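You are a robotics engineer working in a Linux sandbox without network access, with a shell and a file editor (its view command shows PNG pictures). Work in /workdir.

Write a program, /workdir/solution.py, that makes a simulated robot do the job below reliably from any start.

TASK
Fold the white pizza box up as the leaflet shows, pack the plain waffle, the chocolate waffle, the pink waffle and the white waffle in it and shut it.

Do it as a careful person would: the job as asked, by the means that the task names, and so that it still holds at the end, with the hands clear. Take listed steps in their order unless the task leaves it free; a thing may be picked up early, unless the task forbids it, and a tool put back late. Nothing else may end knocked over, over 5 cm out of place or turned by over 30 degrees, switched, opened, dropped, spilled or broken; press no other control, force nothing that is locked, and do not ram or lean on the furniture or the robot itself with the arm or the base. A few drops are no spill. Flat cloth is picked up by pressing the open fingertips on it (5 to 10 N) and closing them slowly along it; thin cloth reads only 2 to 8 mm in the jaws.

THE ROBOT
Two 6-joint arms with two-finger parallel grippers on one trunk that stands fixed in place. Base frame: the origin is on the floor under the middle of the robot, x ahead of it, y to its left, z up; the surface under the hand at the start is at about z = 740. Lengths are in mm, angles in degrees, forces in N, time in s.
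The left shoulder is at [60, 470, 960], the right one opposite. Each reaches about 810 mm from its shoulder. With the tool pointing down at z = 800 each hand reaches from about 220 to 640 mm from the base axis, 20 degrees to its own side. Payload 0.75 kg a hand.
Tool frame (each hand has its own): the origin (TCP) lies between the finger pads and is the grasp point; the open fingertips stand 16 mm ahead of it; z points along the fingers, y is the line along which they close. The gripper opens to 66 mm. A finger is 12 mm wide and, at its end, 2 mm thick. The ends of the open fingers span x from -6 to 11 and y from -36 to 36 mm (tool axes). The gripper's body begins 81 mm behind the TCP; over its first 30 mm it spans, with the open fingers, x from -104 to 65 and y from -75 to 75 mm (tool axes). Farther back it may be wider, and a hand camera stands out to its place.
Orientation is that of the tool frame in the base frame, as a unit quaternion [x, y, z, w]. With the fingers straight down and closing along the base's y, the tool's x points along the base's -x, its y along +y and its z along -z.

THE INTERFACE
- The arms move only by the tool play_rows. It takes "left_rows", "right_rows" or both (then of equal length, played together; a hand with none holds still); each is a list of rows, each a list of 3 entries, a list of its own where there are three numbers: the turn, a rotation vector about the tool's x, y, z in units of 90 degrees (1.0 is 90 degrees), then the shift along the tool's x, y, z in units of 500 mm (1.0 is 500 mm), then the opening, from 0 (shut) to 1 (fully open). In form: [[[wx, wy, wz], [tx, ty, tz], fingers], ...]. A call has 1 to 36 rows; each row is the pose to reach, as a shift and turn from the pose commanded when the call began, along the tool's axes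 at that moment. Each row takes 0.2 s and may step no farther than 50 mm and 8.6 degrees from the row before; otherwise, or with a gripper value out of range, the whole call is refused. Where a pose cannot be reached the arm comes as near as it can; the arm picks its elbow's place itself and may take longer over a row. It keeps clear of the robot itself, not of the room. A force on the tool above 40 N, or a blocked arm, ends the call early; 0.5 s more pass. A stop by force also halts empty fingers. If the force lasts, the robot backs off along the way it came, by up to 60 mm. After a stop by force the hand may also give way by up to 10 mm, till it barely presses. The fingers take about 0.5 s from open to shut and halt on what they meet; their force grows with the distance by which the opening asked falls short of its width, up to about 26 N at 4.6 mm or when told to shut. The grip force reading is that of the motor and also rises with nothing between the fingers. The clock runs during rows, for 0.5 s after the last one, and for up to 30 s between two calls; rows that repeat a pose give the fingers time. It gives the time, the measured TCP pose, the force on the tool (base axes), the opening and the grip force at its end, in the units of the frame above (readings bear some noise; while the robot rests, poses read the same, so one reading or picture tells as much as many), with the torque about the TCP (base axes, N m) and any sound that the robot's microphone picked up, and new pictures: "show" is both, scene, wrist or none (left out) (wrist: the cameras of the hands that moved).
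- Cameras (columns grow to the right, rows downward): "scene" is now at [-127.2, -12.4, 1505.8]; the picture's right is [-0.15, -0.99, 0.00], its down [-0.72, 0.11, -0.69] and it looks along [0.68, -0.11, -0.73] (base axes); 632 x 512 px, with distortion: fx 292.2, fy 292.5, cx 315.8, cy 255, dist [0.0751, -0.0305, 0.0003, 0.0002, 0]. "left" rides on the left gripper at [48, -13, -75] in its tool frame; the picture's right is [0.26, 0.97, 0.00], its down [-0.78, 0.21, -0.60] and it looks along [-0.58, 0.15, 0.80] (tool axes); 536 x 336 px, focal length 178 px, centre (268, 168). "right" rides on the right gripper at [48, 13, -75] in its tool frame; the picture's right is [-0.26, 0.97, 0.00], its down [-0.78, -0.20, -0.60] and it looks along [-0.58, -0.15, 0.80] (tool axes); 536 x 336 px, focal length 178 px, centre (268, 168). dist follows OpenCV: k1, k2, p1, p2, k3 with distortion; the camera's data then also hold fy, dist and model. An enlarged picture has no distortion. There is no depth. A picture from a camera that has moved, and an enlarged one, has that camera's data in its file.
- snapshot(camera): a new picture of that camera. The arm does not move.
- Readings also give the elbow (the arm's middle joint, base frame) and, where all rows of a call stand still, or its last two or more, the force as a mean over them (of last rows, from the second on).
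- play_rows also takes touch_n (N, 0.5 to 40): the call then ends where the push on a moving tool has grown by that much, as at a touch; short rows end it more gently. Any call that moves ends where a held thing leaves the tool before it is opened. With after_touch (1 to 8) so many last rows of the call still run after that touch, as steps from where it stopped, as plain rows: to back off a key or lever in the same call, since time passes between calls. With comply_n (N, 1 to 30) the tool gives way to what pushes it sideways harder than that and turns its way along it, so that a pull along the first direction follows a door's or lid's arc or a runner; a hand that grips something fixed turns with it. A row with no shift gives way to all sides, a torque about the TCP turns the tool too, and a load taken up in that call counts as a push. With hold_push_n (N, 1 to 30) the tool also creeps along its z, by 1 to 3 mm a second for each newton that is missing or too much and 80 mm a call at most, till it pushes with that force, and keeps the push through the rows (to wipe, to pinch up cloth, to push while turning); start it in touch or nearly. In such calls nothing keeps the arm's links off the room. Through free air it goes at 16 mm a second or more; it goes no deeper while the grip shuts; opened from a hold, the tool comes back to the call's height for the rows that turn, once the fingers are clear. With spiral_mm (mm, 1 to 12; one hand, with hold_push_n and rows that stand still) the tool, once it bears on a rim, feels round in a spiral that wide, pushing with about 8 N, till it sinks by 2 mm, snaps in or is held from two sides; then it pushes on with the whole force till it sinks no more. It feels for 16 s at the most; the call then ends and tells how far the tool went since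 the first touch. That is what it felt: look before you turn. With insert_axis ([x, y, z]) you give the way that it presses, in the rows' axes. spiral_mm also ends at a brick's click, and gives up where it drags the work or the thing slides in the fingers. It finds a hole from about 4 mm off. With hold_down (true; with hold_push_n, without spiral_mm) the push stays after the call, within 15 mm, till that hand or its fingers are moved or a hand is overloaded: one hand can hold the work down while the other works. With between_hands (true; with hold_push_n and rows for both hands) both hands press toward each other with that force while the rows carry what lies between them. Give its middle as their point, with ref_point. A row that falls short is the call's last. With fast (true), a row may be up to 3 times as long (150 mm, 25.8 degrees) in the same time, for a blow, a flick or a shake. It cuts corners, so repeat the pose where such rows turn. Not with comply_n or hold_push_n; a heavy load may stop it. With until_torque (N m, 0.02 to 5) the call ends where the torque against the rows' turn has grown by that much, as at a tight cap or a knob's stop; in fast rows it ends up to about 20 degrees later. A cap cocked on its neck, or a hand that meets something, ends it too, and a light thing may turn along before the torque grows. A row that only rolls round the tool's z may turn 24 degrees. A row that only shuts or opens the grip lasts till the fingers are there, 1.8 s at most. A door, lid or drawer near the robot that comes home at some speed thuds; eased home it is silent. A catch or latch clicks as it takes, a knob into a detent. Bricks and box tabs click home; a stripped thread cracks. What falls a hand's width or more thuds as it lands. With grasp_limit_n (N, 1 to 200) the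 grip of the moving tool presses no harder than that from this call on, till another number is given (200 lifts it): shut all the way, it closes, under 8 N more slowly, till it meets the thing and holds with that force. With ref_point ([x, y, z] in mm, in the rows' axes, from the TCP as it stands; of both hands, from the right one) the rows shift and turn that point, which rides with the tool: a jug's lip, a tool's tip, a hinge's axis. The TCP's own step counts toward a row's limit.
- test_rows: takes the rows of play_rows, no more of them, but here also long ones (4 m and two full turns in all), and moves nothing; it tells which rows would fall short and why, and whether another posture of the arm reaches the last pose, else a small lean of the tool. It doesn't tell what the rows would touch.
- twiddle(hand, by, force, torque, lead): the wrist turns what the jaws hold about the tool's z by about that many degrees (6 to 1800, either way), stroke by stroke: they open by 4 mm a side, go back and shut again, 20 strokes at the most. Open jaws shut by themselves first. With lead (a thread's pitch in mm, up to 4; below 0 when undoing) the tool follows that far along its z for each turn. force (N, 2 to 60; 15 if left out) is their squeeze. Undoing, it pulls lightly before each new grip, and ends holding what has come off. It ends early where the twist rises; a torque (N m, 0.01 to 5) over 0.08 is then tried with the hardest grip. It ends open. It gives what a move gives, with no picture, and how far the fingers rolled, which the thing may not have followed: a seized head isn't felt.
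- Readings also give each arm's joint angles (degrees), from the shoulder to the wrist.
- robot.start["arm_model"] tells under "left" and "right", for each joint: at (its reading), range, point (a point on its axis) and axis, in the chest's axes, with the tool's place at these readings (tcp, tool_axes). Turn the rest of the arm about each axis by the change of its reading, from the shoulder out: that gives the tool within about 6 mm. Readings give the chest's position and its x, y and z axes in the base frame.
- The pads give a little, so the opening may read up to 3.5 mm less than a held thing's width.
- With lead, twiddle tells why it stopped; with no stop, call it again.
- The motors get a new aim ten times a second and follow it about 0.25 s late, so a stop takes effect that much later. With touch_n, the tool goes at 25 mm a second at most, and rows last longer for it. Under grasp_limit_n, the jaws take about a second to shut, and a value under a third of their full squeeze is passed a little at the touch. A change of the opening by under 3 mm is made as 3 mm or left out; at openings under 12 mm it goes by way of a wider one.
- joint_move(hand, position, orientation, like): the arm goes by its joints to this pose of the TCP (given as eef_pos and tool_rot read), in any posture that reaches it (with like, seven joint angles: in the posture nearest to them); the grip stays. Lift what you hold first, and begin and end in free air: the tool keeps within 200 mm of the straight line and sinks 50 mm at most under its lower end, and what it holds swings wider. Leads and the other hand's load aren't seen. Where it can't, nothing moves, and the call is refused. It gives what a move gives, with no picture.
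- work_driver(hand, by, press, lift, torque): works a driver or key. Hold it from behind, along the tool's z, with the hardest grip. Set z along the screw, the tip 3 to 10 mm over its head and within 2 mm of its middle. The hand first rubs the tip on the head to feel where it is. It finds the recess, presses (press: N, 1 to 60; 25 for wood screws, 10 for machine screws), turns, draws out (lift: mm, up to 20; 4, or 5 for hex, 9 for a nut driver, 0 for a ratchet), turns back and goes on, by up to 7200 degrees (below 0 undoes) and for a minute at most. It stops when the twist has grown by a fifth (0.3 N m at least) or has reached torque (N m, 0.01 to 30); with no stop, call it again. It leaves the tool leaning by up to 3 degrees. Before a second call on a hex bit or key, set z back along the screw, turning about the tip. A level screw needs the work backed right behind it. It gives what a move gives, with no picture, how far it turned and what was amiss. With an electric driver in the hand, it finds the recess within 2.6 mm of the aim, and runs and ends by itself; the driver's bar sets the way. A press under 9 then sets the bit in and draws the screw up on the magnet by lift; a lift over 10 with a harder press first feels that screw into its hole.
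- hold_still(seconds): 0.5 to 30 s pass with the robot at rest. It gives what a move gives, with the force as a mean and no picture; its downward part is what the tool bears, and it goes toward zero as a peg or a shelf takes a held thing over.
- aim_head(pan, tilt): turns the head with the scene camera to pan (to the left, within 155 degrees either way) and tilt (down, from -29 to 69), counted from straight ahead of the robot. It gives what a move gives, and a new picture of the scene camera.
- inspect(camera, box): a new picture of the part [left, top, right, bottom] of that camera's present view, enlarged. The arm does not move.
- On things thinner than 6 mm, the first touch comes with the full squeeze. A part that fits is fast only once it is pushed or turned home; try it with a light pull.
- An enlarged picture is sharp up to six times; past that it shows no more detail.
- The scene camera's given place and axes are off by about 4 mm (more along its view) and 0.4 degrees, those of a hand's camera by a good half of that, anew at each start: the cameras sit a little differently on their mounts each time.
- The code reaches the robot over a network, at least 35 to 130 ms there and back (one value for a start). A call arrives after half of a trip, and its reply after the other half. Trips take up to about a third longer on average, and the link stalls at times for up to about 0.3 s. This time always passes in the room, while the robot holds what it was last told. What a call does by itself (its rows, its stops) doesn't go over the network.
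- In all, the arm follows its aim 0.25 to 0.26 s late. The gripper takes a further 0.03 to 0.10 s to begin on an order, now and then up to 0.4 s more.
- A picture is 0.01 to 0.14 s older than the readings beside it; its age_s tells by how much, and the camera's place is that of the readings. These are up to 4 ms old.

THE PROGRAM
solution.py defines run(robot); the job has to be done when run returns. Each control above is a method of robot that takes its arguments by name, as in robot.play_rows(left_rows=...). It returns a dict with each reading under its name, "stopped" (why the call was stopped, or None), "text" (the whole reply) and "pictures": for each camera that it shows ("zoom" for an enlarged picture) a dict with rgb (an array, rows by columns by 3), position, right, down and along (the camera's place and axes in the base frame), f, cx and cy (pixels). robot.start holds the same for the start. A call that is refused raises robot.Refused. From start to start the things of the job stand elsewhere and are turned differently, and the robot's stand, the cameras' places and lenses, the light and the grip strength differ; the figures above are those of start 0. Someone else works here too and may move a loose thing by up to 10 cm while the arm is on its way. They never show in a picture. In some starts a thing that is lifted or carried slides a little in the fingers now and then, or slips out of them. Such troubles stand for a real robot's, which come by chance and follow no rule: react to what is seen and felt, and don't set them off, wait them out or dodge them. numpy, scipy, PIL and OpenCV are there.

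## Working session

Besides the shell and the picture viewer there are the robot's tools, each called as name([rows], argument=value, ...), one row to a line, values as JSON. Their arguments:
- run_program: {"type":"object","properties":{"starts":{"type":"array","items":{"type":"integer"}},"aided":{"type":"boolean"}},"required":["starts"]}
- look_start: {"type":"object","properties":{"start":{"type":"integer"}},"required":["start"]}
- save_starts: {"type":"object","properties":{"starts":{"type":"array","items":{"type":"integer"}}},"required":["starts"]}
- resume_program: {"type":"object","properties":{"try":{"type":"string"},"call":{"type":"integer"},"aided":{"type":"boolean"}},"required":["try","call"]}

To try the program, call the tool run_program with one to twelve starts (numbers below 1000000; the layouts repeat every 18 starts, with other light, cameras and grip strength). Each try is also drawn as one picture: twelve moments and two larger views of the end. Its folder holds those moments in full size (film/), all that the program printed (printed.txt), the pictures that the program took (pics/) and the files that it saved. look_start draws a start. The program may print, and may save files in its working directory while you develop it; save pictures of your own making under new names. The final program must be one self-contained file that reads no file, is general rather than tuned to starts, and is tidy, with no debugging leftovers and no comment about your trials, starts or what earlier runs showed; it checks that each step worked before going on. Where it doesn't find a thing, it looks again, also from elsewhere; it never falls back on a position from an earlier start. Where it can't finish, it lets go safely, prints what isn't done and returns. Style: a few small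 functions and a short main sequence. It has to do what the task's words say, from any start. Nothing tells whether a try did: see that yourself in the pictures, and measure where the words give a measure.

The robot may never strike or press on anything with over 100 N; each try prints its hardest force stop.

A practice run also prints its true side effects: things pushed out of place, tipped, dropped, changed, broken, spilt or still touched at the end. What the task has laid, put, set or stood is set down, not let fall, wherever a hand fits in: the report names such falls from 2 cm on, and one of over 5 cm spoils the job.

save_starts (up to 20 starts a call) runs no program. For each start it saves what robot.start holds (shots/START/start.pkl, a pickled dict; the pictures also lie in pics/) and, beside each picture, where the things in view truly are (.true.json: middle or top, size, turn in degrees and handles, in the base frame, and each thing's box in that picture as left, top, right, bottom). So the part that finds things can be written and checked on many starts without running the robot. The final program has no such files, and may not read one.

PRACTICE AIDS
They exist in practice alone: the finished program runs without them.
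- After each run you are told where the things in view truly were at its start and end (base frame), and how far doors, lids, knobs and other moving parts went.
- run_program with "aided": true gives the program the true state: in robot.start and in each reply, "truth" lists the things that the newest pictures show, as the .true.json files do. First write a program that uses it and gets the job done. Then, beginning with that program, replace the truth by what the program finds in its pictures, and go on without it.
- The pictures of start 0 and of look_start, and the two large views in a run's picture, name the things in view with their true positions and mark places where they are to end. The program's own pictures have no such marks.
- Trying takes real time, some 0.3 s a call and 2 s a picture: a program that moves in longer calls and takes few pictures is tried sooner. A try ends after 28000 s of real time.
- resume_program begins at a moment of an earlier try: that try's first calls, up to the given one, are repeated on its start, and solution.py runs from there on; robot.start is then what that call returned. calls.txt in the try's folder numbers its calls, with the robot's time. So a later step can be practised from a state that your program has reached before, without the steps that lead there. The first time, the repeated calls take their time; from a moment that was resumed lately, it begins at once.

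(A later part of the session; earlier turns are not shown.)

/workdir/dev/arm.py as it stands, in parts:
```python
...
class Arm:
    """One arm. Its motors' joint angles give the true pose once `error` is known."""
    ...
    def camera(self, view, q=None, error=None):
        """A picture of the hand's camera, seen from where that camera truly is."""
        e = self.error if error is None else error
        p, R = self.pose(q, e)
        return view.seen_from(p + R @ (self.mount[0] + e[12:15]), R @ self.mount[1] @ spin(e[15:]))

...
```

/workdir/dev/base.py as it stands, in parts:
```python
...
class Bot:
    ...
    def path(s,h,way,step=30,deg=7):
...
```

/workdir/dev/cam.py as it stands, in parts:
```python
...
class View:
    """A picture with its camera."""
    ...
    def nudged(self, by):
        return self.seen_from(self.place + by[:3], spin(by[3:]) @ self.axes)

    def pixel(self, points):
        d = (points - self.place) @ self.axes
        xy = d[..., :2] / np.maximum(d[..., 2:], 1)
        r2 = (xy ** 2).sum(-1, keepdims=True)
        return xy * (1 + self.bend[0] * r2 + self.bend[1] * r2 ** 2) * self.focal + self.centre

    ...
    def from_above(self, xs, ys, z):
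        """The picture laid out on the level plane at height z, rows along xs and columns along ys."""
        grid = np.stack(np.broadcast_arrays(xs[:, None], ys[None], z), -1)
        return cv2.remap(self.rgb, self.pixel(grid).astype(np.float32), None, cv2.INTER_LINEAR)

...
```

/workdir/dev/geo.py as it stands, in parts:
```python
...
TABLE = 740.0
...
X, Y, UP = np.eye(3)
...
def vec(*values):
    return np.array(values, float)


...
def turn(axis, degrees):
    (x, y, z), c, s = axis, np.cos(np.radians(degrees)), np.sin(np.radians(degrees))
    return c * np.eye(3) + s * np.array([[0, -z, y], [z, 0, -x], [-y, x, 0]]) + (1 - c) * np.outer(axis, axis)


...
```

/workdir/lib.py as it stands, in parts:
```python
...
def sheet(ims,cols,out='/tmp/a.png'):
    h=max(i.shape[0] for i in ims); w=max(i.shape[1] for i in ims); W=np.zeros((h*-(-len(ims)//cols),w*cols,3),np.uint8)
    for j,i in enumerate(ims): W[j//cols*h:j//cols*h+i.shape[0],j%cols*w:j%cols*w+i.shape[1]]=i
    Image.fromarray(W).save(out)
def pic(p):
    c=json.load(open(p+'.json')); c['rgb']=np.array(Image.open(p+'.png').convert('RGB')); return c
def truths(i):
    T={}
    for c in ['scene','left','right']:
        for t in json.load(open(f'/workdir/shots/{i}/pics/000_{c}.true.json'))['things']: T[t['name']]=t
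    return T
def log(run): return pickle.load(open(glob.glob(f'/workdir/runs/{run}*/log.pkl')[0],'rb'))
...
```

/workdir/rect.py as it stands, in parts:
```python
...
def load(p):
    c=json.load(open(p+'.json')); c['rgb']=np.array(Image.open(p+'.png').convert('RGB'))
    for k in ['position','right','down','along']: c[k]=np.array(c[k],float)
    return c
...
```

run_program(starts=[0,1,2,3,4,5], aided=true)

```text
start 0: the program ran to its end; ended at 68 s after 61 calls; force stops 0; side effects: none; picture: runs/050_start0/film.png
truly, at the start (base frame, mm): white pizza box middle [429.0, 166.0, 741.0], turned -177.0 degrees; plain waffle middle [272.0, -261.0, 760.0], turned -90.0 degrees; white pizza box inside top [429.0, 165.0, 743.0], turned -177.0 degrees; chocolate waffle middle [356.0, -265.0, 760.0], turned -97.0 degrees; pink waffle middle [440.0, -269.0, 760.0], turned -91.0 degrees; white waffle middle [524.0, -273.0, 760.0], turned -95.0 degrees; power valve middle [415.0, -403.0, 792.0], turned -90.0 degrees; power valve middle [480.0, -403.0, 792.0], turned -90.0 degrees; power valve middle [350.0, -403.0, 792.0], turned -90.0 degrees; waffle board middle [398.0, -267.0, 745.0], turned -93.0 degrees; rectifier valve middle [415.0, -468.0, 792.0], turned -90.0 degrees; power valve middle [480.0, -468.0, 792.0], turned -90.0 degrees; white pizza box right back ear middle [303.0, 56.0, 741.0], turned to 0.0 degrees (shut 90.0, open 0.0); valve block middle [415.0, -435.0, 748.0], turned -90.0 degrees; white pizza box right side middle [298.0, 160.0, 741.0], turned to 0.0 degrees (shut 90.0, open 0.0); small valve middle [350.0, -468.0, 778.0], turned -90.0 degrees
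truly, at the end (base frame, mm): white pizza box middle [429.0, 166.0, 741.0], turned -177.0 degrees; plain waffle middle [272.0, -261.0, 760.0], turned -90.0 degrees; white pizza box inside top [429.0, 165.0, 743.0], turned -177.0 degrees; chocolate waffle middle [356.0, -265.0, 760.0], turned -97.0 degrees; pink waffle middle [440.0, -269.0, 760.0], turned -91.0 degrees; white waffle middle [524.0, -273.0, 760.0], turned -95.0 degrees; power valve middle [350.0, -403.0, 792.0], turned -90.0 degrees; small valve middle [260.0, -395.0, 778.0], turned -90.0 degrees; small valve middle [260.0, -445.0, 778.0], turned -90.0 degrees; power valve middle [415.0, -403.0, 792.0], turned -90.0 degrees; small valve middle [350.0, -468.0, 778.0], turned -90.0 degrees; small valve middle [260.0, -495.0, 778.0], turned -90.0 degrees; rectifier valve middle [415.0, -468.0, 792.0], turned -90.0 degrees; ball castor middle [282.0, 418.0, 753.0], turned -90.0 degrees; wheel unit middle [282.0, 486.0, 769.0], turned -90.0 degrees; small valve block middle [260.0, -445.0, 748.0], turned -90.0 degrees
truly, parts that move: white pizza box right back ear turns from 90 (shut) to 0 (open) degrees: 0 at the start, 0 to 0 on the way, 0 at the end; white pizza box right side turns from 90 (shut) to 0 (open) degrees: 0 at the start, 0 to 0 on the way, 0 at the end; white pizza box back wall turns from 90 (shut) to 0 (open) degrees: -0 at the start, -0 to -0 on the way, -0 at the end; white pizza box right lid wing turns from 90 (shut) to 0 (open) degrees: 0 at the start, 0 to 0 on the way, 0 at the end; white pizza box lid turns from 90 (shut) to 0 (open) degrees: 0 at the start, 0 to 0 on the way, 0 at the end; white pizza box lid flap turns from 90 (shut) to 0 (open) degrees: 0 at the start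, 0 to 0 on the way, 0 at the end; white pizza box left back ear turns from 90 (shut) to 0 (open) degrees: 0 at the start, 0 to 0 on the way, 0 at the end; white pizza box front wall turns from 90 (shut) to 0 (open) degrees: -0 at the start, -0 to -0 on the way, -0 at the end
survey 0.7825954 0.9916666666666667 [428.6 170.5 182.9] [428.1 168.3 183.   -0.   -0.   -1.2  -0.1  -0.   -0. ] 0.19149946683326557
box [429.0, 166.0, 741.0] -177.0
   sight 118 117 0.96
   sight 194 208 0.92
   sight 194 204 0.93
   sight 181 179 0.93
   sight 155 161 0.94
   sight 177 186 0.93
cal True [-0.   0.5  0.2  0.2 -0.6  0.5 -2.6  1.5 -3.3 -0.5 -0.6  0.   0.6  1.2 -4.2 -0.1  0.1  0. ]
   sight 199 200 0.98
   sight 159 157 0.97
   sight 187 183 0.98
   sight 78 99 0.93
   sight 150 146 0.93
   sight 221 217 0.95
cal True [ 0.3  0.5 -0.4 -1.8  0.1  0.7 -2.9  1.8 -0.   0.4  0.2  0.  -1.2 -2.7  2.3 -0.1  0.1  0.1]
   LOOK 43 0.97 [428.1 168.5 183. ]  | off [-0.9  2.5 -0. ] 
STATE state.pkl at call 43

start 1: the program ran to its end; ended at 67 s after 61 calls; force stops 0; side effects: none; picture: runs/050_start1/film.png
truly, at the start (base frame, mm): white pizza box middle [396.0, 40.0, 741.0], turned 22.0 degrees; plain waffle middle [419.0, -281.0, 760.0], turned -82.0 degrees; white pizza box inside top [395.0, 41.0, 743.0], turned 22.0 degrees; chocolate waffle middle [503.0, -274.0, 760.0], turned -89.0 degrees; pink waffle middle [587.0, -267.0, 760.0], turned -83.0 degrees; white waffle middle [671.0, -260.0, 760.0], turned -87.0 degrees; white pizza box left side middle [273.0, -9.0, 741.0], turned to 0.0 degrees (shut 90.0, open 0.0); white pizza box left back ear middle [235.0, 88.0, 741.0], turned to 0.0 degrees (shut 90.0, open 0.0); small valve middle [310.0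, -395.0, 778.0], turned -90.0 degrees; power valve middle [400.0, -403.0, 792.0], turned -90.0 degrees; white pizza box left front ear middle [312.0, -106.0, 741.0], turned to -0.0 degrees (shut 90.0, open 0.0); small valve middle [310.0, -445.0, 778.0], turned -90.0 degrees; white pizza box back wall middle [357.0, 137.0, 741.0], turned to -0.0 degrees (shut 90.0, open 0.0); power valve middle [465.0, -403.0, 792.0], turned -90.0 degrees; white pizza box front wall middle [434.0, -57.0, 741.0], turned to -0.0 degrees (shut 90.0, open 0.0); small valve middle [400.0, -468.0, 778.0], turned -90.0 degrees
truly, at the end (base frame, mm): white pizza box middle [396.0, 40.0, 741.0], turned 22.0 degrees; plain waffle middle [419.0, -281.0, 760.0], turned -82.0 degrees; white pizza box inside top [395.0, 41.0, 743.0], turned 22.0 degrees; chocolate waffle middle [503.0, -274.0, 760.0], turned -89.0 degrees; pink waffle middle [587.0, -267.0, 760.0], turned -83.0 degrees; white waffle middle [671.0, -260.0, 760.0], turned -87.0 degrees; small valve middle [310.0, -395.0, 778.0], turned -90.0 degrees; small valve middle [310.0, -445.0, 778.0], turned -90.0 degrees; power valve middle [400.0, -403.0, 792.0], turned -90.0 degrees; small valve middle [310.0, -495.0, 778.0], turned -90.0 degrees; small valve middle [400.0, -468.0, 778.0], turned -90.0 degrees; small valve block middle [310.0, -445.0, 748.0], turned -90.0 degrees; ball castor middle [332.0, 418.0, 753.0], turned -90.0 degrees; wheel unit middle [332.0, 486.0, 769.0], turned -90.0 degrees; power valve middle [465.0, -403.0, 792.0], turned -90.0 degrees; white pizza box lid flap middle [286.0, 317.0, 741.0], turned to 0.0 degrees (shut 90.0, open 0.0)
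truly, parts that move: white pizza box left side turns from 90 (shut) to 0 (open) degrees: 0 at the start, 0 to 0 on the way, 0 at the end; white pizza box left back ear turns from 90 (shut) to 0 (open) degrees: 0 at the start, 0 to 0 on the way, 0 at the end; white pizza box left front ear turns from 90 (shut) to 0 (open) degrees: -0 at the start, -0 to -0 on the way, -0 at the end; white pizza box back wall turns from 90 (shut) to 0 (open) degrees: -0 at the start, -0 to -0 on the way, -0 at the end; white pizza box front wall turns from 90 (shut) to 0 (open) degrees: -0 at the start, -0 to -0 on the way, -0 at the end; white pizza box lid flap turns from 90 (shut) to 0 (open) degrees: 0 at the start, 0 to 0 on the way, 0 at the end; white pizza box left lid wing turns from 90 (shut) to 0 (open) degrees: 0 at the start, 0 to 0 on the way, 0 at the end; white pizza box wall top turns from 90 (shut) to 0 (open) degrees: -0 at the start, -0 to -0 on the way, -0 at the end
survey 0.6903774 0.7638888888888888 [393.3  45.1  21.3] [398.2  43.6  21.4   0.   -0.   -6.6  -0.1  -0.5   0. ] 0.16591642994205094
box [396.0, 40.0, 741.0] 22.0
   sight 134 128 1.0
   sight 178 196 0.93
   sight 166 168 0.94
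   sight 172 168 0.95
   sight 144 138 0.95
   sight 194 198 0.94
cal True [-0.6 -0.6  0.3  2.7 -1.   0.   1.7  6.6 -0.7  0.1  0.2  0.   0.   0.9 -1.8  0.1  0.1  0.1]
   sight 180 177 0.98
   sight 110 114 0.96
   sight 178 173 0.97
   sight 72 81 0.95
   sight 193 187 0.96
   sight 191 193 0.96
cal True [-0.5  1.  -1.1 -0.  -0.2  1.9 -6.4  3.6  0.8  0.5  0.1 -0.  -0.5  1.7  2.2 -0.1 -0.2 -0.1]
   LOOK 43 0.84 [398.3  43.6  21.4]  | off [ 2.3  3.6 -0.6] 
STATE state.pkl at call 43

start 2: the program ran to its end; ended at 68 s after 61 calls; force stops 0; side effects: none; picture: runs/050_start2/film.png
truly, at the start (base frame, mm): white pizza box middle [434.0, 112.0, 741.0], turned 168.0 degrees; plain waffle middle [590.0, -260.0, 760.0], turned 96.0 degrees; white pizza box inside top [433.0, 110.0, 743.0], turned 168.0 degrees; chocolate waffle middle [506.0, -265.0, 760.0], turned 89.0 degrees; pink waffle middle [423.0, -270.0, 760.0], turned 95.0 degrees; white waffle middle [339.0, -275.0, 760.0], turned 91.0 degrees; white pizza box right side middle [305.0, 139.0, 741.0], turned to 0.0 degrees (shut 90.0, open 0.0); white pizza box right back ear middle [283.0, 38.0, 741.0], turned to 0.0 degrees (shut 90.0, open 0.0); white pizza box back wall middle [412.0, 10.0, 741.0], turned to -0.0 degrees (shut 90.0, open 0.0); white pizza box right front ear middle [327.0, 242.0, 741.0], turned to -0.0 degrees (shut 90.0, open 0.0); white pizza box right lid wing middle [272.0, -65.0, 741.0], turned to 0.0 degrees (shut 90.0, open 0.0); white pizza box front wall middle [455.0, 214.0, 741.0], turned to -0.0 degrees (shut 90.0, open 0.0); white pizza box lid middle [391.0, -87.0, 741.0], turned to 0.0 degrees (shut 90.0, open 0.0); power valve middle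 [400.0, -403.0, 792.0], turned -90.0 degrees; small valve middle [310.0, -395.0, 778.0], turned -90.0 degrees; white pizza box wall top middle [461.0, 242.0, 741.0], turned to -0.0 degrees (shut 90.0, open 0.0)
truly, at the end (base frame, mm): white pizza box middle [434.0, 112.0, 741.0], turned 168.0 degrees; plain waffle middle [590.0, -260.0, 760.0], turned 96.0 degrees; white pizza box inside top [433.0, 110.0, 743.0], turned 168.0 degrees; chocolate waffle middle [506.0, -265.0, 760.0], turned 89.0 degrees; pink waffle middle [423.0, -270.0, 760.0], turned 95.0 degrees; white waffle middle [339.0, -275.0, 760.0], turned 91.0 degrees; small valve middle [310.0, -395.0, 778.0], turned -90.0 degrees; small valve middle [310.0, -445.0, 778.0], turned -90.0 degrees; power valve middle [400.0, -403.0, 792.0], turned -90.0 degrees; small valve middle [310.0, -495.0, 778.0], turned -90.0 degrees; ball castor middle [332.0, 418.0, 753.0], turned -90.0 degrees; small valve middle [400.0, -468.0, 778.0], turned -90.0 degrees; wheel unit middle [332.0, 486.0, 769.0], turned -90.0 degrees; small valve block middle [310.0, -445.0, 748.0], turned -90.0 degrees; power valve middle [465.0, -403.0, 792.0], turned -90.0 degrees; rectifier valve middle [465.0, -468.0, 792.0], turned -90.0 degrees
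truly, parts that move: white pizza box right side turns from 90 (shut) to 0 (open) degrees: 0 at the start, 0 to 0 on the way, 0 at the end; white pizza box right back ear turns from 90 (shut) to 0 (open) degrees: 0 at the start, 0 to 0 on the way, 0 at the end; white pizza box back wall turns from 90 (shut) to 0 (open) degrees: -0 at the start, -0 to -0 on the way, -0 at the end; white pizza box right front ear turns from 90 (shut) to 0 (open) degrees: -0 at the start, -0 to -0 on the way, -0 at the end; white pizza box right lid wing turns from 90 (shut) to 0 (open) degrees: 0 at the start, 0 to 0 on the way, 0 at the end; white pizza box front wall turns from 90 (shut) to 0 (open) degrees: -0 at the start, -0 to -0 on the way, -0 at the end; white pizza box lid turns from 90 (shut) to 0 (open) degrees: 0 at the start, 0 to 0 on the way, 0 at the end; white pizza box wall top turns from 90 (shut) to 0 (open) degrees: -0 at the start, -0 to -0 on the way, -0 at the end
survey 0.84211016 0.7472222222222222 [428.7 113.2 168.1] [426.5 108.8 168.2   0.   -0.   -5.6  -0.2  -0.1  -0. ] 0.15534041797715448
box [434.0, 112.0, 741.0] 168.0
   sight 109 104 0.99
   sight 195 201 0.96
   sight 175 184 0.94
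   sight 187 185 0.95
   sight 131 130 0.94
   sight 161 175 0.93
cal True [-0.1  1.1 -0.2  0.5  1.1 -1.4 -5.2 -2.5 -2.  -0.7 -0.9  0.  -0.7  0.5  0.5  0.   0.1  0.1]
   sight 174 184 0.94
   sight 158 152 0.96
   sight 177 175 0.96
   sight 61 74 0.87
   sight 179 184 0.89
   sight 166 161 0.9
cal True [ 0.7  0.4 -0.7 -2.1  1.7  2.9 -3.1 -2.8 -1.4 -0.1  0.1  0.   0.7  1.8 -2.9 -0.3  0.1  0.1]
   LOOK 43 0.92 [426.4 108.6 168.2]  | off [-7.6 -3.4  0.2] 
STATE state.pkl at call 43

start 3: the program ran to its end; ended at 71 s after 61 calls; force stops 0; side effects: none; picture: runs/050_start3/film.png
truly, at the start (base frame, mm): white pizza box middle [423.0, 181.0, 741.0], turned 170.0 degrees; plain waffle middle [600.0, -275.0, 760.0], turned 89.0 degrees; white pizza box inside top [423.0, 179.0, 743.0], turned 170.0 degrees; chocolate waffle middle [516.0, -270.0, 760.0], turned 82.0 degrees; pink waffle middle [432.0, -264.0, 760.0], turned 88.0 degrees; white waffle middle [348.0, -259.0, 760.0], turned 84.0 degrees; power valve middle [400.0, -403.0, 792.0], turned -90.0 degrees; power valve middle [465.0, -403.0, 792.0], turned -90.0 degrees; waffle board middle [474.0, -267.0, 745.0], turned 86.0 degrees; small valve middle [310.0, -395.0, 778.0], turned -90.0 degrees; white pizza box right back ear middle [275.0, 102.0, 741.0], turned to 0.0 degrees (shut 90.0, open 0.0); white pizza box right lid wing middle [267.0, -1.0, 741.0], turned to 0.0 degrees (shut 90.0, open 0.0); power valve middle [530.0, -403.0, 792.0], turned -90.0 degrees; white pizza box lid flap middle [370.0, -112.0, 741.0], turned to 0.0 degrees (shut 90.0, open 0.0); white pizza box back wall middle [405.0, 78.0, 741.0], turned to -0.0 degrees (shut 90.0, open 0.0);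 rectifier valve middle [465.0, -468.0, 792.0], turned -90.0 degrees
truly, at the end (base frame, mm): white pizza box middle [423.0, 181.0, 741.0], turned 170.0 degrees; plain waffle middle [600.0, -275.0, 760.0], turned 89.0 degrees; white pizza box inside top [423.0, 179.0, 743.0], turned 170.0 degrees; chocolate waffle middle [516.0, -270.0, 760.0], turned 82.0 degrees; pink waffle middle [432.0, -264.0, 760.0], turned 88.0 degrees; white waffle middle [348.0, -259.0, 760.0], turned 84.0 degrees; small valve middle [310.0, -395.0, 778.0], turned -90.0 degrees; small valve middle [310.0, -445.0, 778.0], turned -90.0 degrees; power valve middle [400.0, -403.0, 792.0], turned -90.0 degrees; small valve middle [310.0, -495.0, 778.0], turned -90.0 degrees; small valve middle [400.0, -468.0, 778.0], turned -90.0 degrees; small valve block middle [310.0, -445.0, 748.0], turned -90.0 degrees; ball castor middle [332.0, 418.0, 753.0], turned -90.0 degrees; wheel unit middle [332.0, 486.0, 769.0], turned -90.0 degrees; power valve middle [465.0, -403.0, 792.0], turned -90.0 degrees; rectifier valve middle [465.0, -468.0, 792.0], turned -90.0 degrees
truly, parts that move: white pizza box right back ear turns from 90 (shut) to 0 (open) degrees: 0 at the start, 0 to 0 on the way, 0 at the end; white pizza box right lid wing turns from 90 (shut) to 0 (open) degrees: 0 at the start, 0 to 0 on the way, 0 at the end; white pizza box lid flap turns from 90 (shut) to 0 (open) degrees: 0 at the start, 0 to 0 on the way, 0 at the end; white pizza box back wall turns from 90 (shut) to 0 (open) degrees: -0 at the start, -0 to -0 on the way, -0 at the end; white pizza box right front ear turns from 90 (shut) to 0 (open) degrees: -0 at the start, -0 to -0 on the way, -0 at the end; white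 pizza box inner wall turns from 90 (shut) to 0 (open) degrees: -0 at the start, -0 to -0 on the way, -0 at the end; white pizza box lid turns from 90 (shut) to 0 (open) degrees: 0 at the start, 0 to 0 on the way, 0 at the end; white pizza box right side turns from 90 (shut) to 0 (open) degrees: 0 at the start, 0 to 0 on the way, 0 at the end
survey 0.78317565 0.9888888888888889 [418.8 183.4 169.8] [423.  180.6 169.9  -0.    0.   -3.4  -0.2  -0.4   0. ] 0.20797868071295111
box [423.0, 181.0, 741.0] 170.0
   sight 112 108 0.98
   sight 204 208 0.98
   sight 175 178 0.97
   sight 176 172 0.98
   sight 150 148 0.98
   sight 196 202 0.96
cal True [ 0.3 -0.3 -0.2 -0.7  0.1  0.2 -2.5 -1.5 -3.4 -0.1  0.2 -0.   1.   1.5 -0.6 -0.2  0.4  0.1]
   sight 134 154 0.85
   sight 162 159 0.91
   sight 157 164 0.9
   sight 154 166 0.92
   sight 180 191 0.9
cal True [-0.1  0.9 -0.7  0.9 -0.4 -2.3 -3.6 -1.6 -0.2  0.1 -0.6 -0.  -1.9  0.3  4.2 -0.3  0.3  0.1]
   LOOK 43 0.97 [423.  180.4 169.9]  | off [-0.  -0.6 -0.1] 
STATE state.pkl at call 43

start 4: the program ran to its end; ended at 68 s after 61 calls; force stops 0; side effects: none; picture: runs/050_start4/film.png
truly, at the start (base frame, mm): white pizza box middle [395.0, 137.0, 741.0], turned 174.0 degrees; plain waffle middle [327.0, -293.0, 760.0], turned -86.0 degrees; white pizza box inside top [394.0, 135.0, 743.0], turned 174.0 degrees; chocolate waffle middle [411.0, -292.0, 760.0], turned -93.0 degrees; pink waffle middle [495.0, -290.0, 760.0], turned -87.0 degrees; white waffle middle [579.0, -289.0, 760.0], turned -91.0 degrees; white pizza box back wall middle [384.0, 33.0, 741.0], turned to -0.0 degrees (shut 90.0, open 0.0); white pizza box right back ear middle [254.0, 46.0, 741.0], turned to 0.0 degrees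 (shut 90.0, open 0.0); white pizza box right side middle [264.0, 150.0, 741.0], turned to 0.0 degrees (shut 90.0, open 0.0); power valve middle [400.0, -403.0, 792.0], turned -90.0 degrees; white pizza box lid flap middle [366.0, -160.0, 741.0], turned to 0.0 degrees (shut 90.0, open 0.0); small valve middle [310.0, -395.0, 778.0], turned -90.0 degrees; waffle board middle [453.0, -291.0, 745.0], turned -89.0 degrees; white pizza box lid middle [375.0, -65.0, 741.0], turned to 0.0 degrees (shut 90.0, open 0.0); power valve middle [465.0, -403.0, 792.0], turned -90.0 degrees; white pizza box right lid wing middle [254.0, -57.0, 741.0], turned to 0.0 degrees (shut 90.0, open 0.0)
truly, at the end (base frame, mm): white pizza box middle [395.0, 137.0, 741.0], turned 174.0 degrees; plain waffle middle [327.0, -293.0, 760.0], turned -86.0 degrees; white pizza box inside top [394.0, 135.0, 743.0], turned 174.0 degrees; chocolate waffle middle [411.0, -292.0, 760.0], turned -93.0 degrees; pink waffle middle [495.0, -290.0, 760.0], turned -87.0 degrees; white waffle middle [579.0, -289.0, 760.0], turned -91.0 degrees; small valve middle [310.0, -395.0, 778.0], turned -90.0 degrees; small valve middle [310.0, -445.0, 778.0], turned -90.0 degrees; power valve middle [400.0, -403.0, 792.0], turned -90.0 degrees; small valve middle [310.0, -495.0, 778.0], turned -90.0 degrees; ball castor middle [332.0, 418.0, 753.0], turned -90.0 degrees; small valve block middle [310.0, -445.0, 748.0], turned -90.0 degrees; wheel unit middle [332.0, 486.0, 769.0], turned -90.0 degrees; small valve middle [400.0, -468.0, 778.0], turned -90.0 degrees; power valve middle [465.0, -403.0, 792.0], turned -90.0 degrees; rectifier valve middle [465.0, -468.0, 792.0], turned -90.0 degrees
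truly, parts that move: white pizza box back wall turns from 90 (shut) to 0 (open) degrees: -0 at the start, -0 to -0 on the way, -0 at the end; white pizza box right back ear turns from 90 (shut) to 0 (open) degrees: 0 at the start, 0 to 0 on the way, 0 at the end; white pizza box right side turns from 90 (shut) to 0 (open) degrees: 0 at the start, 0 to 0 on the way, 0 at the end; white pizza box lid flap turns from 90 (shut) to 0 (open) degrees: 0 at the start, 0 to 0 on the way, 0 at the end; white pizza box lid turns from 90 (shut) to 0 (open) degrees: 0 at the start, 0 to 0 on the way, 0 at the end; white pizza box right lid wing turns from 90 (shut) to 0 (open) degrees: 0 at the start, 0 to 0 on the way, 0 at the end; white pizza box right front ear turns from 90 (shut) to 0 (open) degrees: -0 at the start, -0 to -0 on the way, -0 at the end; white pizza box inner wall turns from 90 (shut) to 0 (open) degrees: -0 at the start, -0 to -0 on the way, -0 at the end
survey 0.60703814 0.48055555555555557 [394.  133.5 174.1] [401.5 133.  174.2  -0.   -0.    9.9  -0.3  -0.2  -0. ] 0.1331642077995295
box [395.0, 137.0, 741.0] 174.0
   sight 119 114 0.99
   sight 196 202 0.96
   sight 186 195 0.95
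   sight 186 187 0.94
   sight 133 138 0.93
   sight 173 177 0.92
cal True [-0.2  0.3 -0.3  0.8  0.5  2.   6.8 -1.9 -3.1 -0.  -0.4  0.  -0.4  1.4 -2.9 -0.  -0.1 -0.1]
   sight 145 171 0.88
   sight 154 151 0.91
   sight 166 167 0.92
   sight 158 158 0.93
   sight 167 171 0.92
cal True [-1.3  0.9 -1.1  3.  -0.5  0.2 -1.9 -7.1 -0.1  0.7  0.3 -0.  -1.5  0.9 -1.2  0.   0.  -0. ]
   LOOK 43 0.97 [401.2 133.  174.2]  | off [ 6.2 -4.   0.2] 
STATE state.pkl at call 43

start 5: the program ran to its end; ended at 68 s after 61 calls; force stops 0; side effects: none; picture: runs/050_start5/film.png
truly, at the start (base frame, mm): white pizza box middle [429.0, 78.0, 741.0], turned 167.0 degrees; plain waffle middle [567.0, -317.0, 760.0], turned 101.0 degrees; white pizza box inside top [429.0, 76.0, 743.0], turned 167.0 degrees; chocolate waffle middle [484.0, -329.0, 760.0], turned 94.0 degrees; pink waffle middle [401.0, -340.0, 760.0], turned 100.0 degrees; white waffle middle [318.0, -352.0, 760.0], turned 96.0 degrees; white pizza box right back ear middle [278.0, 6.0, 741.0], turned to 0.0 degrees (shut 90.0, open 0.0); white pizza box right side middle [301.0, 107.0, 741.0], turned to 0.0 degrees (shut 90.0, open 0.0); power valve middle [400.0, -453.0, 792.0], turned -90.0 degrees; white pizza box right lid wing middle [265.0, -96.0, 741.0], turned to 0.0 degrees (shut 90.0, open 0.0); small valve middle [310.0, -445.0, 778.0], turned -90.0 degrees; white pizza box back wall middle [406.0, -24.0, 741.0], turned to -0.0 degrees (shut 90.0, open 0.0); small valve middle [310.0, -495.0, 778.0], turned -90.0 degrees; power valve middle [465.0, -453.0, 792.0], turned -90.0 degrees; white pizza box lid middle [384.0, -120.0, 741.0], turned to 0.0 degrees (shut 90.0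, open 0.0); small valve middle [400.0, -518.0, 778.0], turned -90.0 degrees
truly, at the end (base frame, mm): white pizza box middle [429.0, 78.0, 741.0], turned 167.0 degrees; plain waffle middle [567.0, -317.0, 760.0], turned 101.0 degrees; white pizza box inside top [429.0, 76.0, 743.0], turned 167.0 degrees; chocolate waffle middle [484.0, -329.0, 760.0], turned 94.0 degrees; pink waffle middle [401.0, -340.0, 760.0], turned 100.0 degrees; white waffle middle [318.0, -352.0, 760.0], turned 96.0 degrees; small valve middle [310.0, -445.0, 778.0], turned -90.0 degrees; power valve middle [400.0, -453.0, 792.0], turned -90.0 degrees; small valve middle [310.0, -495.0, 778.0], turned -90.0 degrees; wheel unit middle [332.0, 436.0, 769.0], turned -90.0 degrees; ball castor middle [332.0, 368.0, 753.0], turned -90.0 degrees; wheel unit middle [332.0, 506.0, 769.0], turned -90.0 degrees; small valve middle [310.0, -545.0, 778.0], turned -90.0 degrees; small valve block middle [310.0, -495.0, 748.0], turned -90.0 degrees; small valve middle [400.0, -518.0, 778.0], turned -90.0 degrees; power valve middle [465.0, -453.0, 792.0], turned -90.0 degrees
truly, parts that move: white pizza box right back ear turns from 90 (shut) to 0 (open) degrees: 0 at the start, 0 to 0 on the way, 0 at the end; white pizza box right side turns from 90 (shut) to 0 (open) degrees: 0 at the start, 0 to 0 on the way, 0 at the end; white pizza box right lid wing turns from 90 (shut) to 0 (open) degrees: 0 at the start, 0 to 0 on the way, 0 at the end; white pizza box back wall turns from 90 (shut) to 0 (open) degrees: -0 at the start, -0 to -0 on the way, -0 at the end; white pizza box lid turns from 90 (shut) to 0 (open) degrees: 0 at the start, 0 to 0 on the way, 0 at the end; white pizza box lid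 flap turns from 90 (shut) to 0 (open) degrees: 0 at the start, 0 to 0 on the way, 0 at the end; white pizza box left back ear turns from 90 (shut) to 0 (open) degrees: 0 at the start, 0 to 0 on the way, 0 at the end; white pizza box left lid wing turns from 90 (shut) to 0 (open) degrees: 0 at the start, 0 to 0 on the way, 0 at the end
survey 0.81145036 0.8138888888888889 [437.2  80.7 167.1] [435.7  74.6 167.3  -0.   -0.   -4.4  -0.4  -0.1  -0. ] 0.1933434552254474
box [429.0, 78.0, 741.0] 167.0
   sight 119 118 0.96
   sight 213 208 0.99
   sight 188 184 0.98
   sight 193 188 0.98
   sight 138 133 0.98
   sight 184 180 0.98
cal True [-0.2  0.7  0.5  0.6  0.3 -0.3  8.4 -3.  -1.  -0.6 -0.9  0.  -2.4  1.6  4.8 -0.2  0.2  0.1]
   sight 171 171 0.97
   sight 153 147 0.98
   sight 189 188 0.97
   sight 186 183 0.98
   sight 168 162 0.97
cal True [ 1.3  0.  -0.2 -2.7  1.5  0.1 13.2 -2.9 -2.9  0.3  0.1  0.   0.5 -1.5 -1.3  0.   0.2  0.2]
   LOOK 43 0.97 [435.7  74.7 167.3]  | off [ 6.7 -3.3  0.3] 
STATE state.pkl at call 43
```

```bash
cd /workdir && cat > /tmp/w.py <<'E'
import sys; sys.path.insert(0,'/workdir')
from lib import *
ims=[]
for s in (0,2,4):
    L=log(f'050_start{s}')
    z=[r['pictures']['zoom']['rgb'] for c,S,r in L[43:] if c=='inspect']
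    g=[r['pictures']['right']['rgb'] for c,S,r in L[43:] if c=='snapshot']
    print([i.shape for i in z])
    ims+=[z[0],g[0],g[1],g[3]]
sheet(ims,4)
E
python3 /tmp/w.py
```

```text
[(511, 632, 3), (511, 632, 3), (511, 632, 3), (511, 632, 3), (511, 632, 3)]
[(511, 632, 3), (511, 632, 3), (511, 632, 3), (511, 632, 3), (511, 632, 3)]
[(511, 632, 3), (511, 632, 3), (511, 632, 3), (511, 632, 3), (511, 632, 3)]
```

View /tmp/a.png

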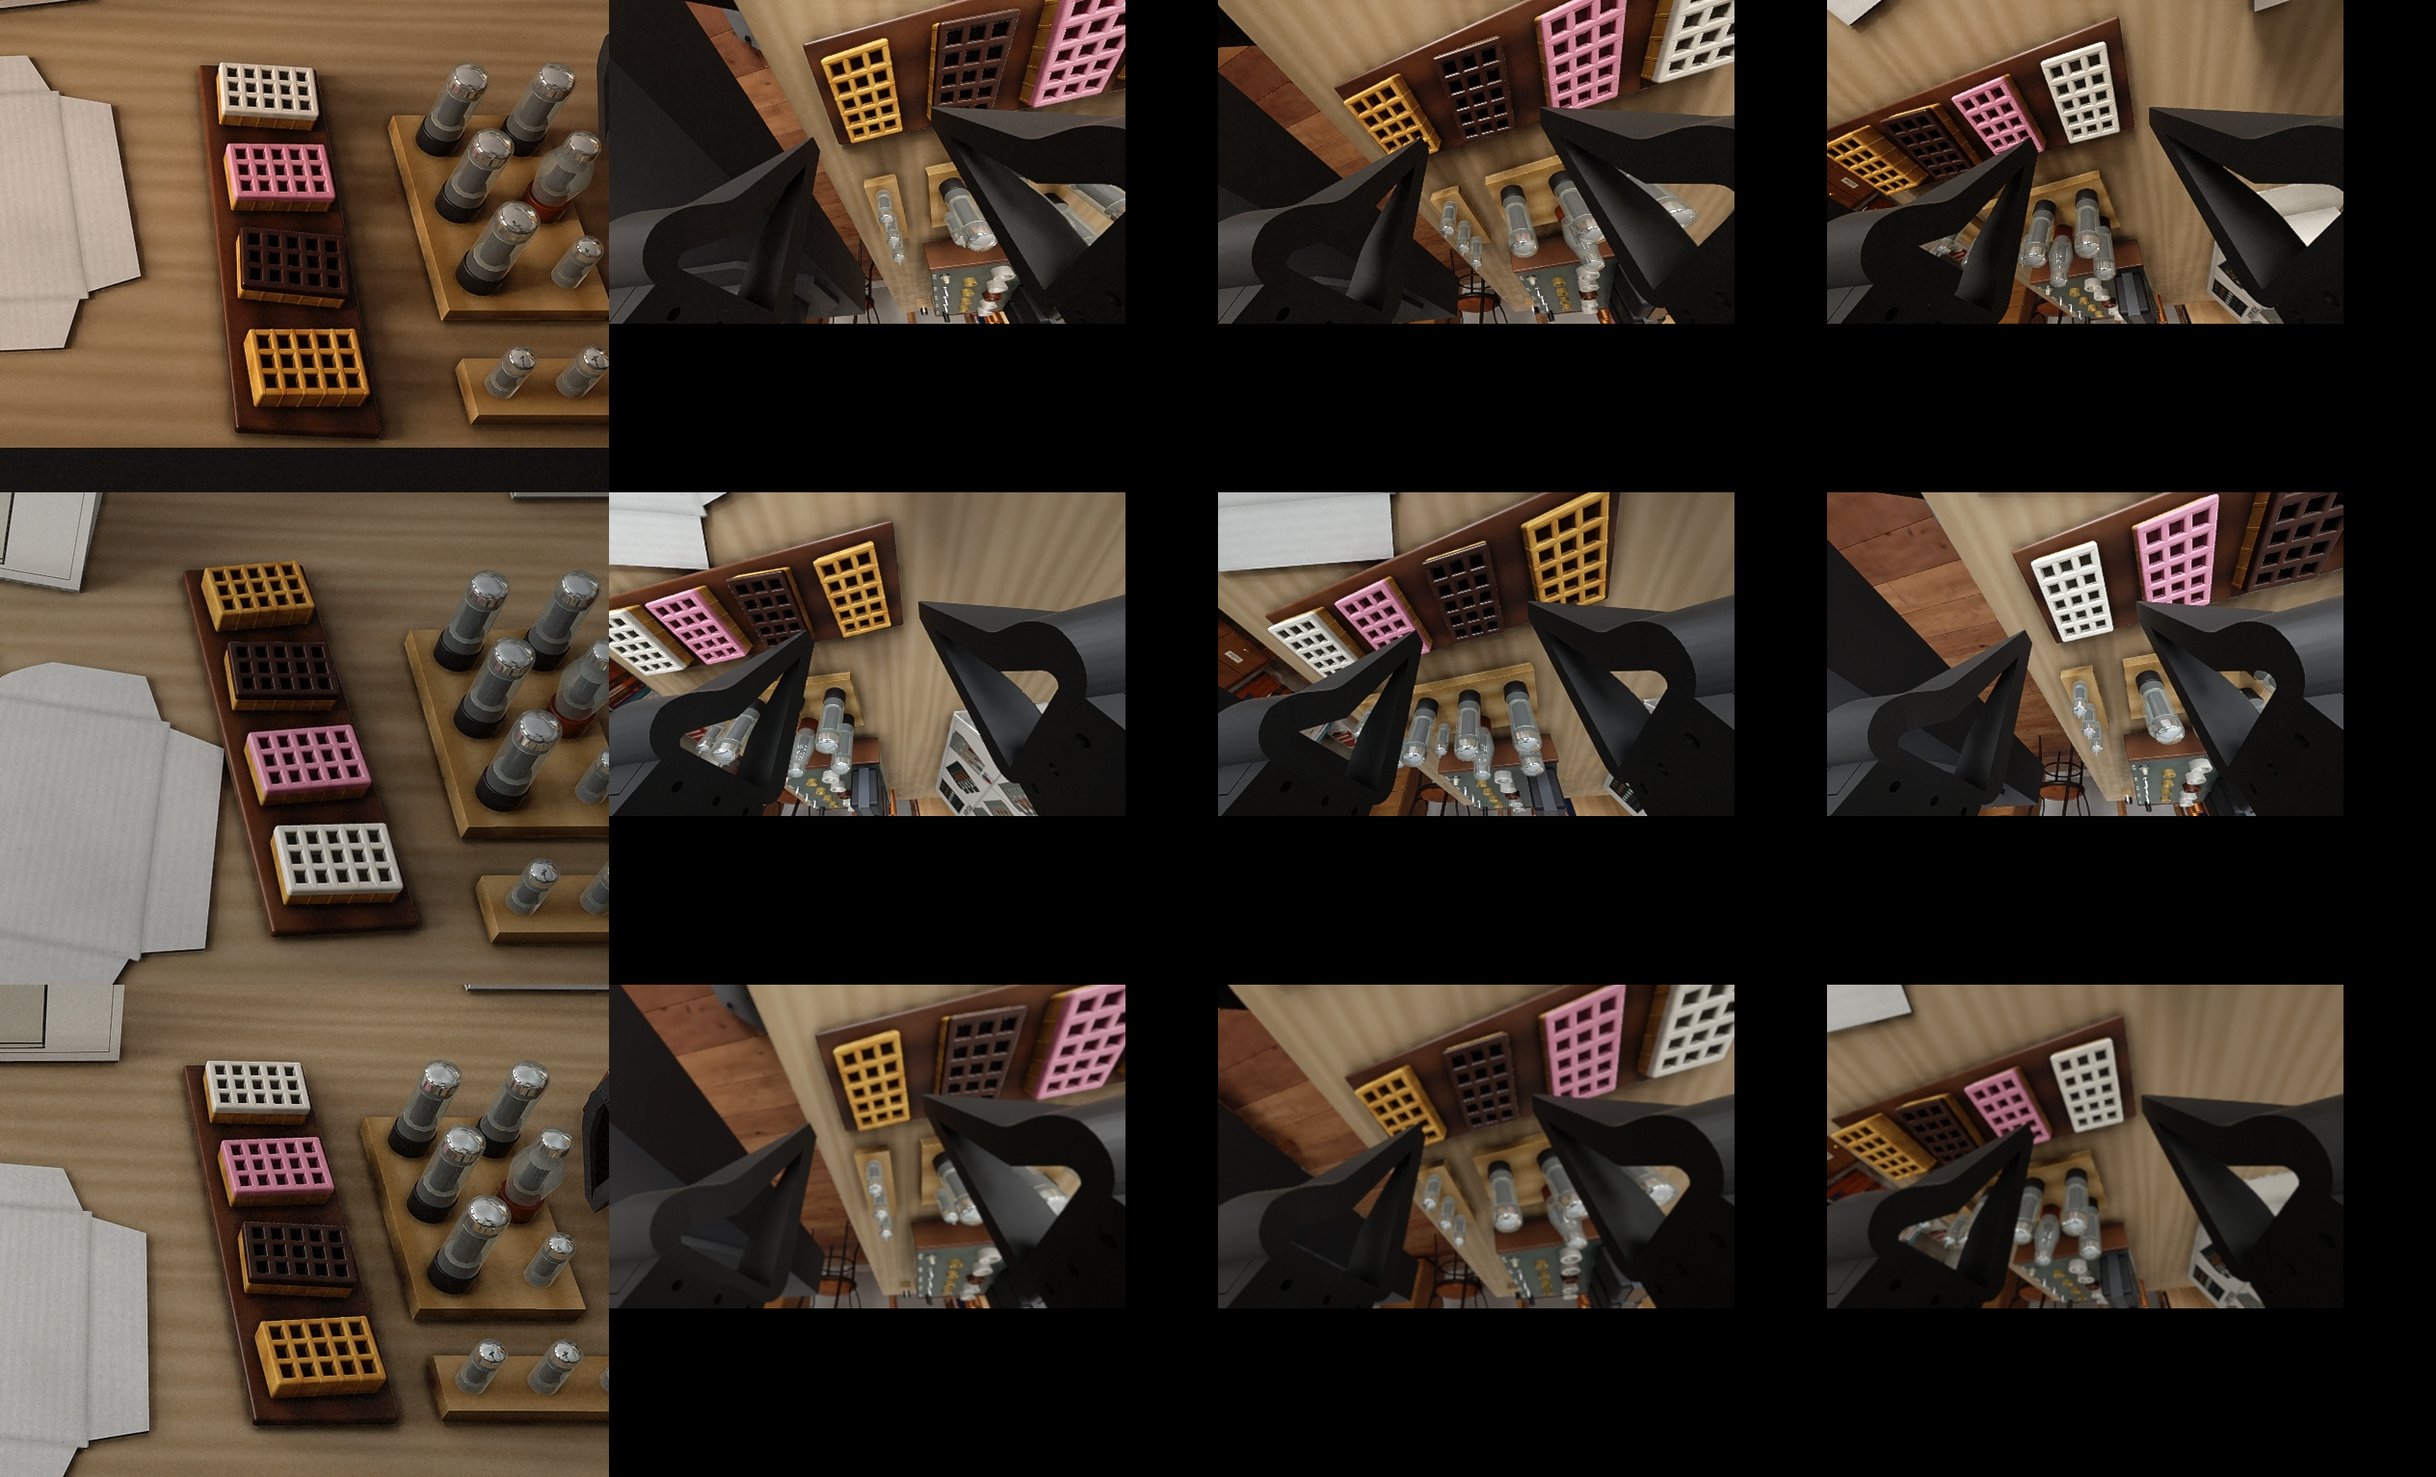

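```bash
cd /workdir && cat > dev/waffle.py <<'E'


# ---------------------------------------------------------------- finding the waffles

WAFFLE = vec(76, 52, 21)
BOARD = TABLE + 10
KINDS = ("plain", "chocolate", "pink", "white")


def grid_pattern(yaw, cell):
    """A waffle's top from above: its ribs count for it and its pockets against it; and where it lies."""
    span = np.arange(-46, 46 + cell / 2, cell)
    u, v, _ = np.moveaxis(np.stack(np.broadcast_arrays(span[:, None], span, 0), -1) @ turn(UP, yaw), -1, 0)
    top = (np.abs(u) < 37) & (np.abs(v) < 25)
    pocket = np.minimum(np.cos(2 * np.pi * u / 14.3), np.cos(2 * np.pi * v / 15.8))
    pattern = -np.clip(3 * pocket + 0.8, -1, 1)
    return ((pattern - pattern[top].mean()) * top).astype(np.float32), top.astype(np.float32)


def kind_of(colour):
    red, green, blue = colour
    if red < 0.4:
        return "chocolate"
    return "plain" if blue < 0.6 * green else "pink" if green < 0.8 * red else "white"


def waffles_in(view, middle, reach, z, cell=2.0, yaws=np.arange(0, 180, 4)):
    """The waffles whose tops lie at height z within reach of a point: (match, pose, colour), the best first."""
    xs, ys = (np.arange(c - r - 46, c + r + 46 + cell / 2, cell) for c, r in zip(middle, reach))
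    rgb = view.from_above(xs, ys, z).astype(np.float32)
    light = np.log(rgb.sum(2) + 20)
    light -= cv2.GaussianBlur(light, (0, 0), 7 / cell)
    light /= np.sqrt(cv2.GaussianBlur(light ** 2, (0, 0), 7 / cell) + 0.08 ** 2)
    patterns = [grid_pattern(yaw, cell)[0] for yaw in yaws]
    scores = np.array([cv2.matchTemplate(light, each / np.abs(each).sum(), cv2.TM_CCORR) for each in patterns])
    best, half, found = scores.max(0), len(patterns[0]) // 2, []
    while len(found) < 4 and best.max() > 0.25:
        row, column = np.unravel_index(best.argmax(), best.shape)
        k = scores[:, row, column].argmax()
        ribs = rgb[row:row + 2 * half + 1, column:column + 2 * half + 1][patterns[k] > 0.3]
        found.append((best.max(), vec(xs[row + half], ys[column + half], yaws[k]), np.median(ribs, 0)))
        cv2.circle(best, (int(column), int(row)), int(45 / cell), 0, -1)
    return found
E
cat > /tmp/w.py <<'E'
import sys,os; sys.path.insert(0,'/workdir'); os.environ['MODS']='geo cam blank arm calib box waffle'
from lib import *
ims=[]
for s in range(6):
    L=log(f'050_start{s}'); S=pickle.load(open(f'/workdir/runs/050_start{s}/state.pkl','rb')); T=truths(s)
    z=[View(r['pictures']['zoom']).nudged(S['head']) for c,_,r in L[43:] if c=='inspect']
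    a=Arm('right',L[0][2]|{'pictures':{'right':pic(f'/workdir/runs/050_start{s}/pics/000_right')}}); a.error,_,_,a.mount=S['arms'][1]
    g=[a.camera(View(r['pictures']['right']),St['right'][0]) for c,St,r in L[43:] if c=='snapshot']
    card=np.median(View(L[2][2]['pictures']['scene']).from_above(np.arange(-40,40)+S['pose'][0],np.arange(-40,40)+S['pose'][1],743).reshape(-1,3),0)
    t=time.time(); F=waffles_in(z[0],(500,-290),(280,120),771); print(s,round(time.time()-t,2),'card',card,'bias',S['pose'][:2]-T['white pizza box']['centre'][:2])
    for k,kind in enumerate(KINDS):
        w=T[kind+' waffle']; c=vec(*w['centre'][:2],w['yaw']%180)
        f=min(F,key=lambda f:np.linalg.norm(f[1][:2]-c[:2]))
        h=waffles_in(g[k],c[:2],(20,20),771,1.0,c[2]+np.arange(-8,9))[0]
        print('  ',kind[:5],kind_of(f[2]/card)[:5],round(f[0],2),f[1]-c,(f[2]/card),'| wrist',round(h[0],2),h[1]-c)
        if s in (0,2):
          for v,p in ((z[0],f[1]),(g[k],h[1])):
            u=np.arange(-46,46,.4); P=np.stack(np.broadcast_arrays(u[:,None],u,0),-1)@turn(UP,p[2]).T+(*p[:2],771)
            im=cv2.remap(v.rgb,v.pixel(P).astype(np.float32),None,cv2.INTER_LINEAR)
            cv2.rectangle(im,(115-65,115-95),(115+65,115+95),(0,255,0),1)
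            for i in range(-2,3):
                for j in (-1,0,1): cv2.circle(im,(int(115+j*15.8/.4),int(115+i*14.3/.4)),1,(0,255,0),-1)
            ims.append(im)
sheet(ims,8)
E
python3 /tmp/w.py
```

```text
0 0.04 card [234. 215. 200.] bias [-0.94  2.52]
   plain plain 1.0 [-2.  5.  2.] [0.71 0.48 0.17] | wrist 1.01 [-1.  4.  1.]
   choco choco 0.92 [-2.  5.  1.] [0.19 0.1  0.09] | wrist 0.88 [-1.  3.  0.]
   pink pink 1.0 [-2.  5. -1.] [0.81 0.51 0.6 ] | wrist 0.95 [-2.  2.  0.]
   white white 1.01 [-2.  5. -1.] [0.84 0.82 0.78] | wrist 0.9 [-2.  2.  1.]
1 0.03 card [230. 233. 233.] bias [2.28 3.61]
   plain plain 0.93 [-1.  7. -2.] [0.82 0.62 0.3 ] | wrist 0.98 [1. 4. 0.]
   choco choco 0.88 [-1.  6.  1.] [0.26 0.16 0.14] | wrist 0.91 [ 0.  3. -1.]
   pink pink 0.99 [-1.  5. -1.] [0.92 0.66 0.75] | wrist 0.88 [0. 1. 0.]
   white white 1.0 [-1.  4. -1.] [0.95 0.94 0.91] | wrist 0.73 [ -2. -14.   0.]
2 0.03 card [185. 183. 180.] bias [-7.62 -3.41]
   plain plain 0.97 [-6.  0.  0.] [0.77 0.55 0.24] | wrist 1.02 [-6. -2.  1.]
   choco choco 0.91 [-6. -1. -1.] [0.21 0.13 0.11] | wrist 0.92 [-5. -2.  1.]
   pink pink 1.0 [-7. -2.  1.] [0.88 0.57 0.68] | wrist 0.97 [-6. -2.  1.]
   white white 0.99 [-7. -1.  1.] [0.89 0.88 0.85] | wrist 0.93 [-5. -2.  1.]
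3 0.03 card [206. 218. 224.] bias [-0.03 -0.56]
   plain plain 1.0 [ 0.  1. -1.] [0.7  0.5  0.23] | wrist 1.02 [0. 1. 1.]
   choco choco 0.92 [0. 2. 2.] [0.18 0.11 0.09] | wrist 0.91 [1. 2. 0.]
   pink pink 1.03 [0. 2. 0.] [0.83 0.56 0.67] | wrist 0.95 [2. 1. 0.]
   white white 0.99 [0. 3. 0.] [0.86 0.84 0.82] | wrist 0.92 [2. 2. 0.]
4 0.03 card [202. 201. 196.] bias [ 6.17 -3.96]
   plain plain 0.95 [ 5. -3. -2.] [0.75 0.52 0.22] | wrist 0.98 [ 6. -2.  0.]
   choco choco 0.93 [ 5. -2.  1.] [0.21 0.13 0.12] | wrist 0.91 [ 7. -2.  0.]
   pink pink 0.98 [ 5. -4. -1.] [0.85 0.55 0.65] | wrist 0.92 [ 6. -5.  0.]
   white white 0.98 [ 5. -3. -1.] [0.89 0.86 0.83] | wrist 0.86 [ 5. -5.  0.]
5 0.03 card [199. 192. 187.] bias [ 6.67 -3.26]
   plain plain 0.93 [ 9. -1. -1.] [0.76 0.54 0.25] | wrist 1.01 [8. 1. 0.]
   choco choco 0.87 [ 8. -1.  2.] [0.24 0.15 0.13] | wrist 0.92 [8. 1. 0.]
   pink pink 0.97 [ 7. -2.  0.] [0.87 0.58 0.68] | wrist 0.96 [ 8. -1.  0.]
   white white 0.91 [8. 0. 0.] [0.89 0.86 0.84] | wrist 0.91 [ 8. -1.  0.]
```

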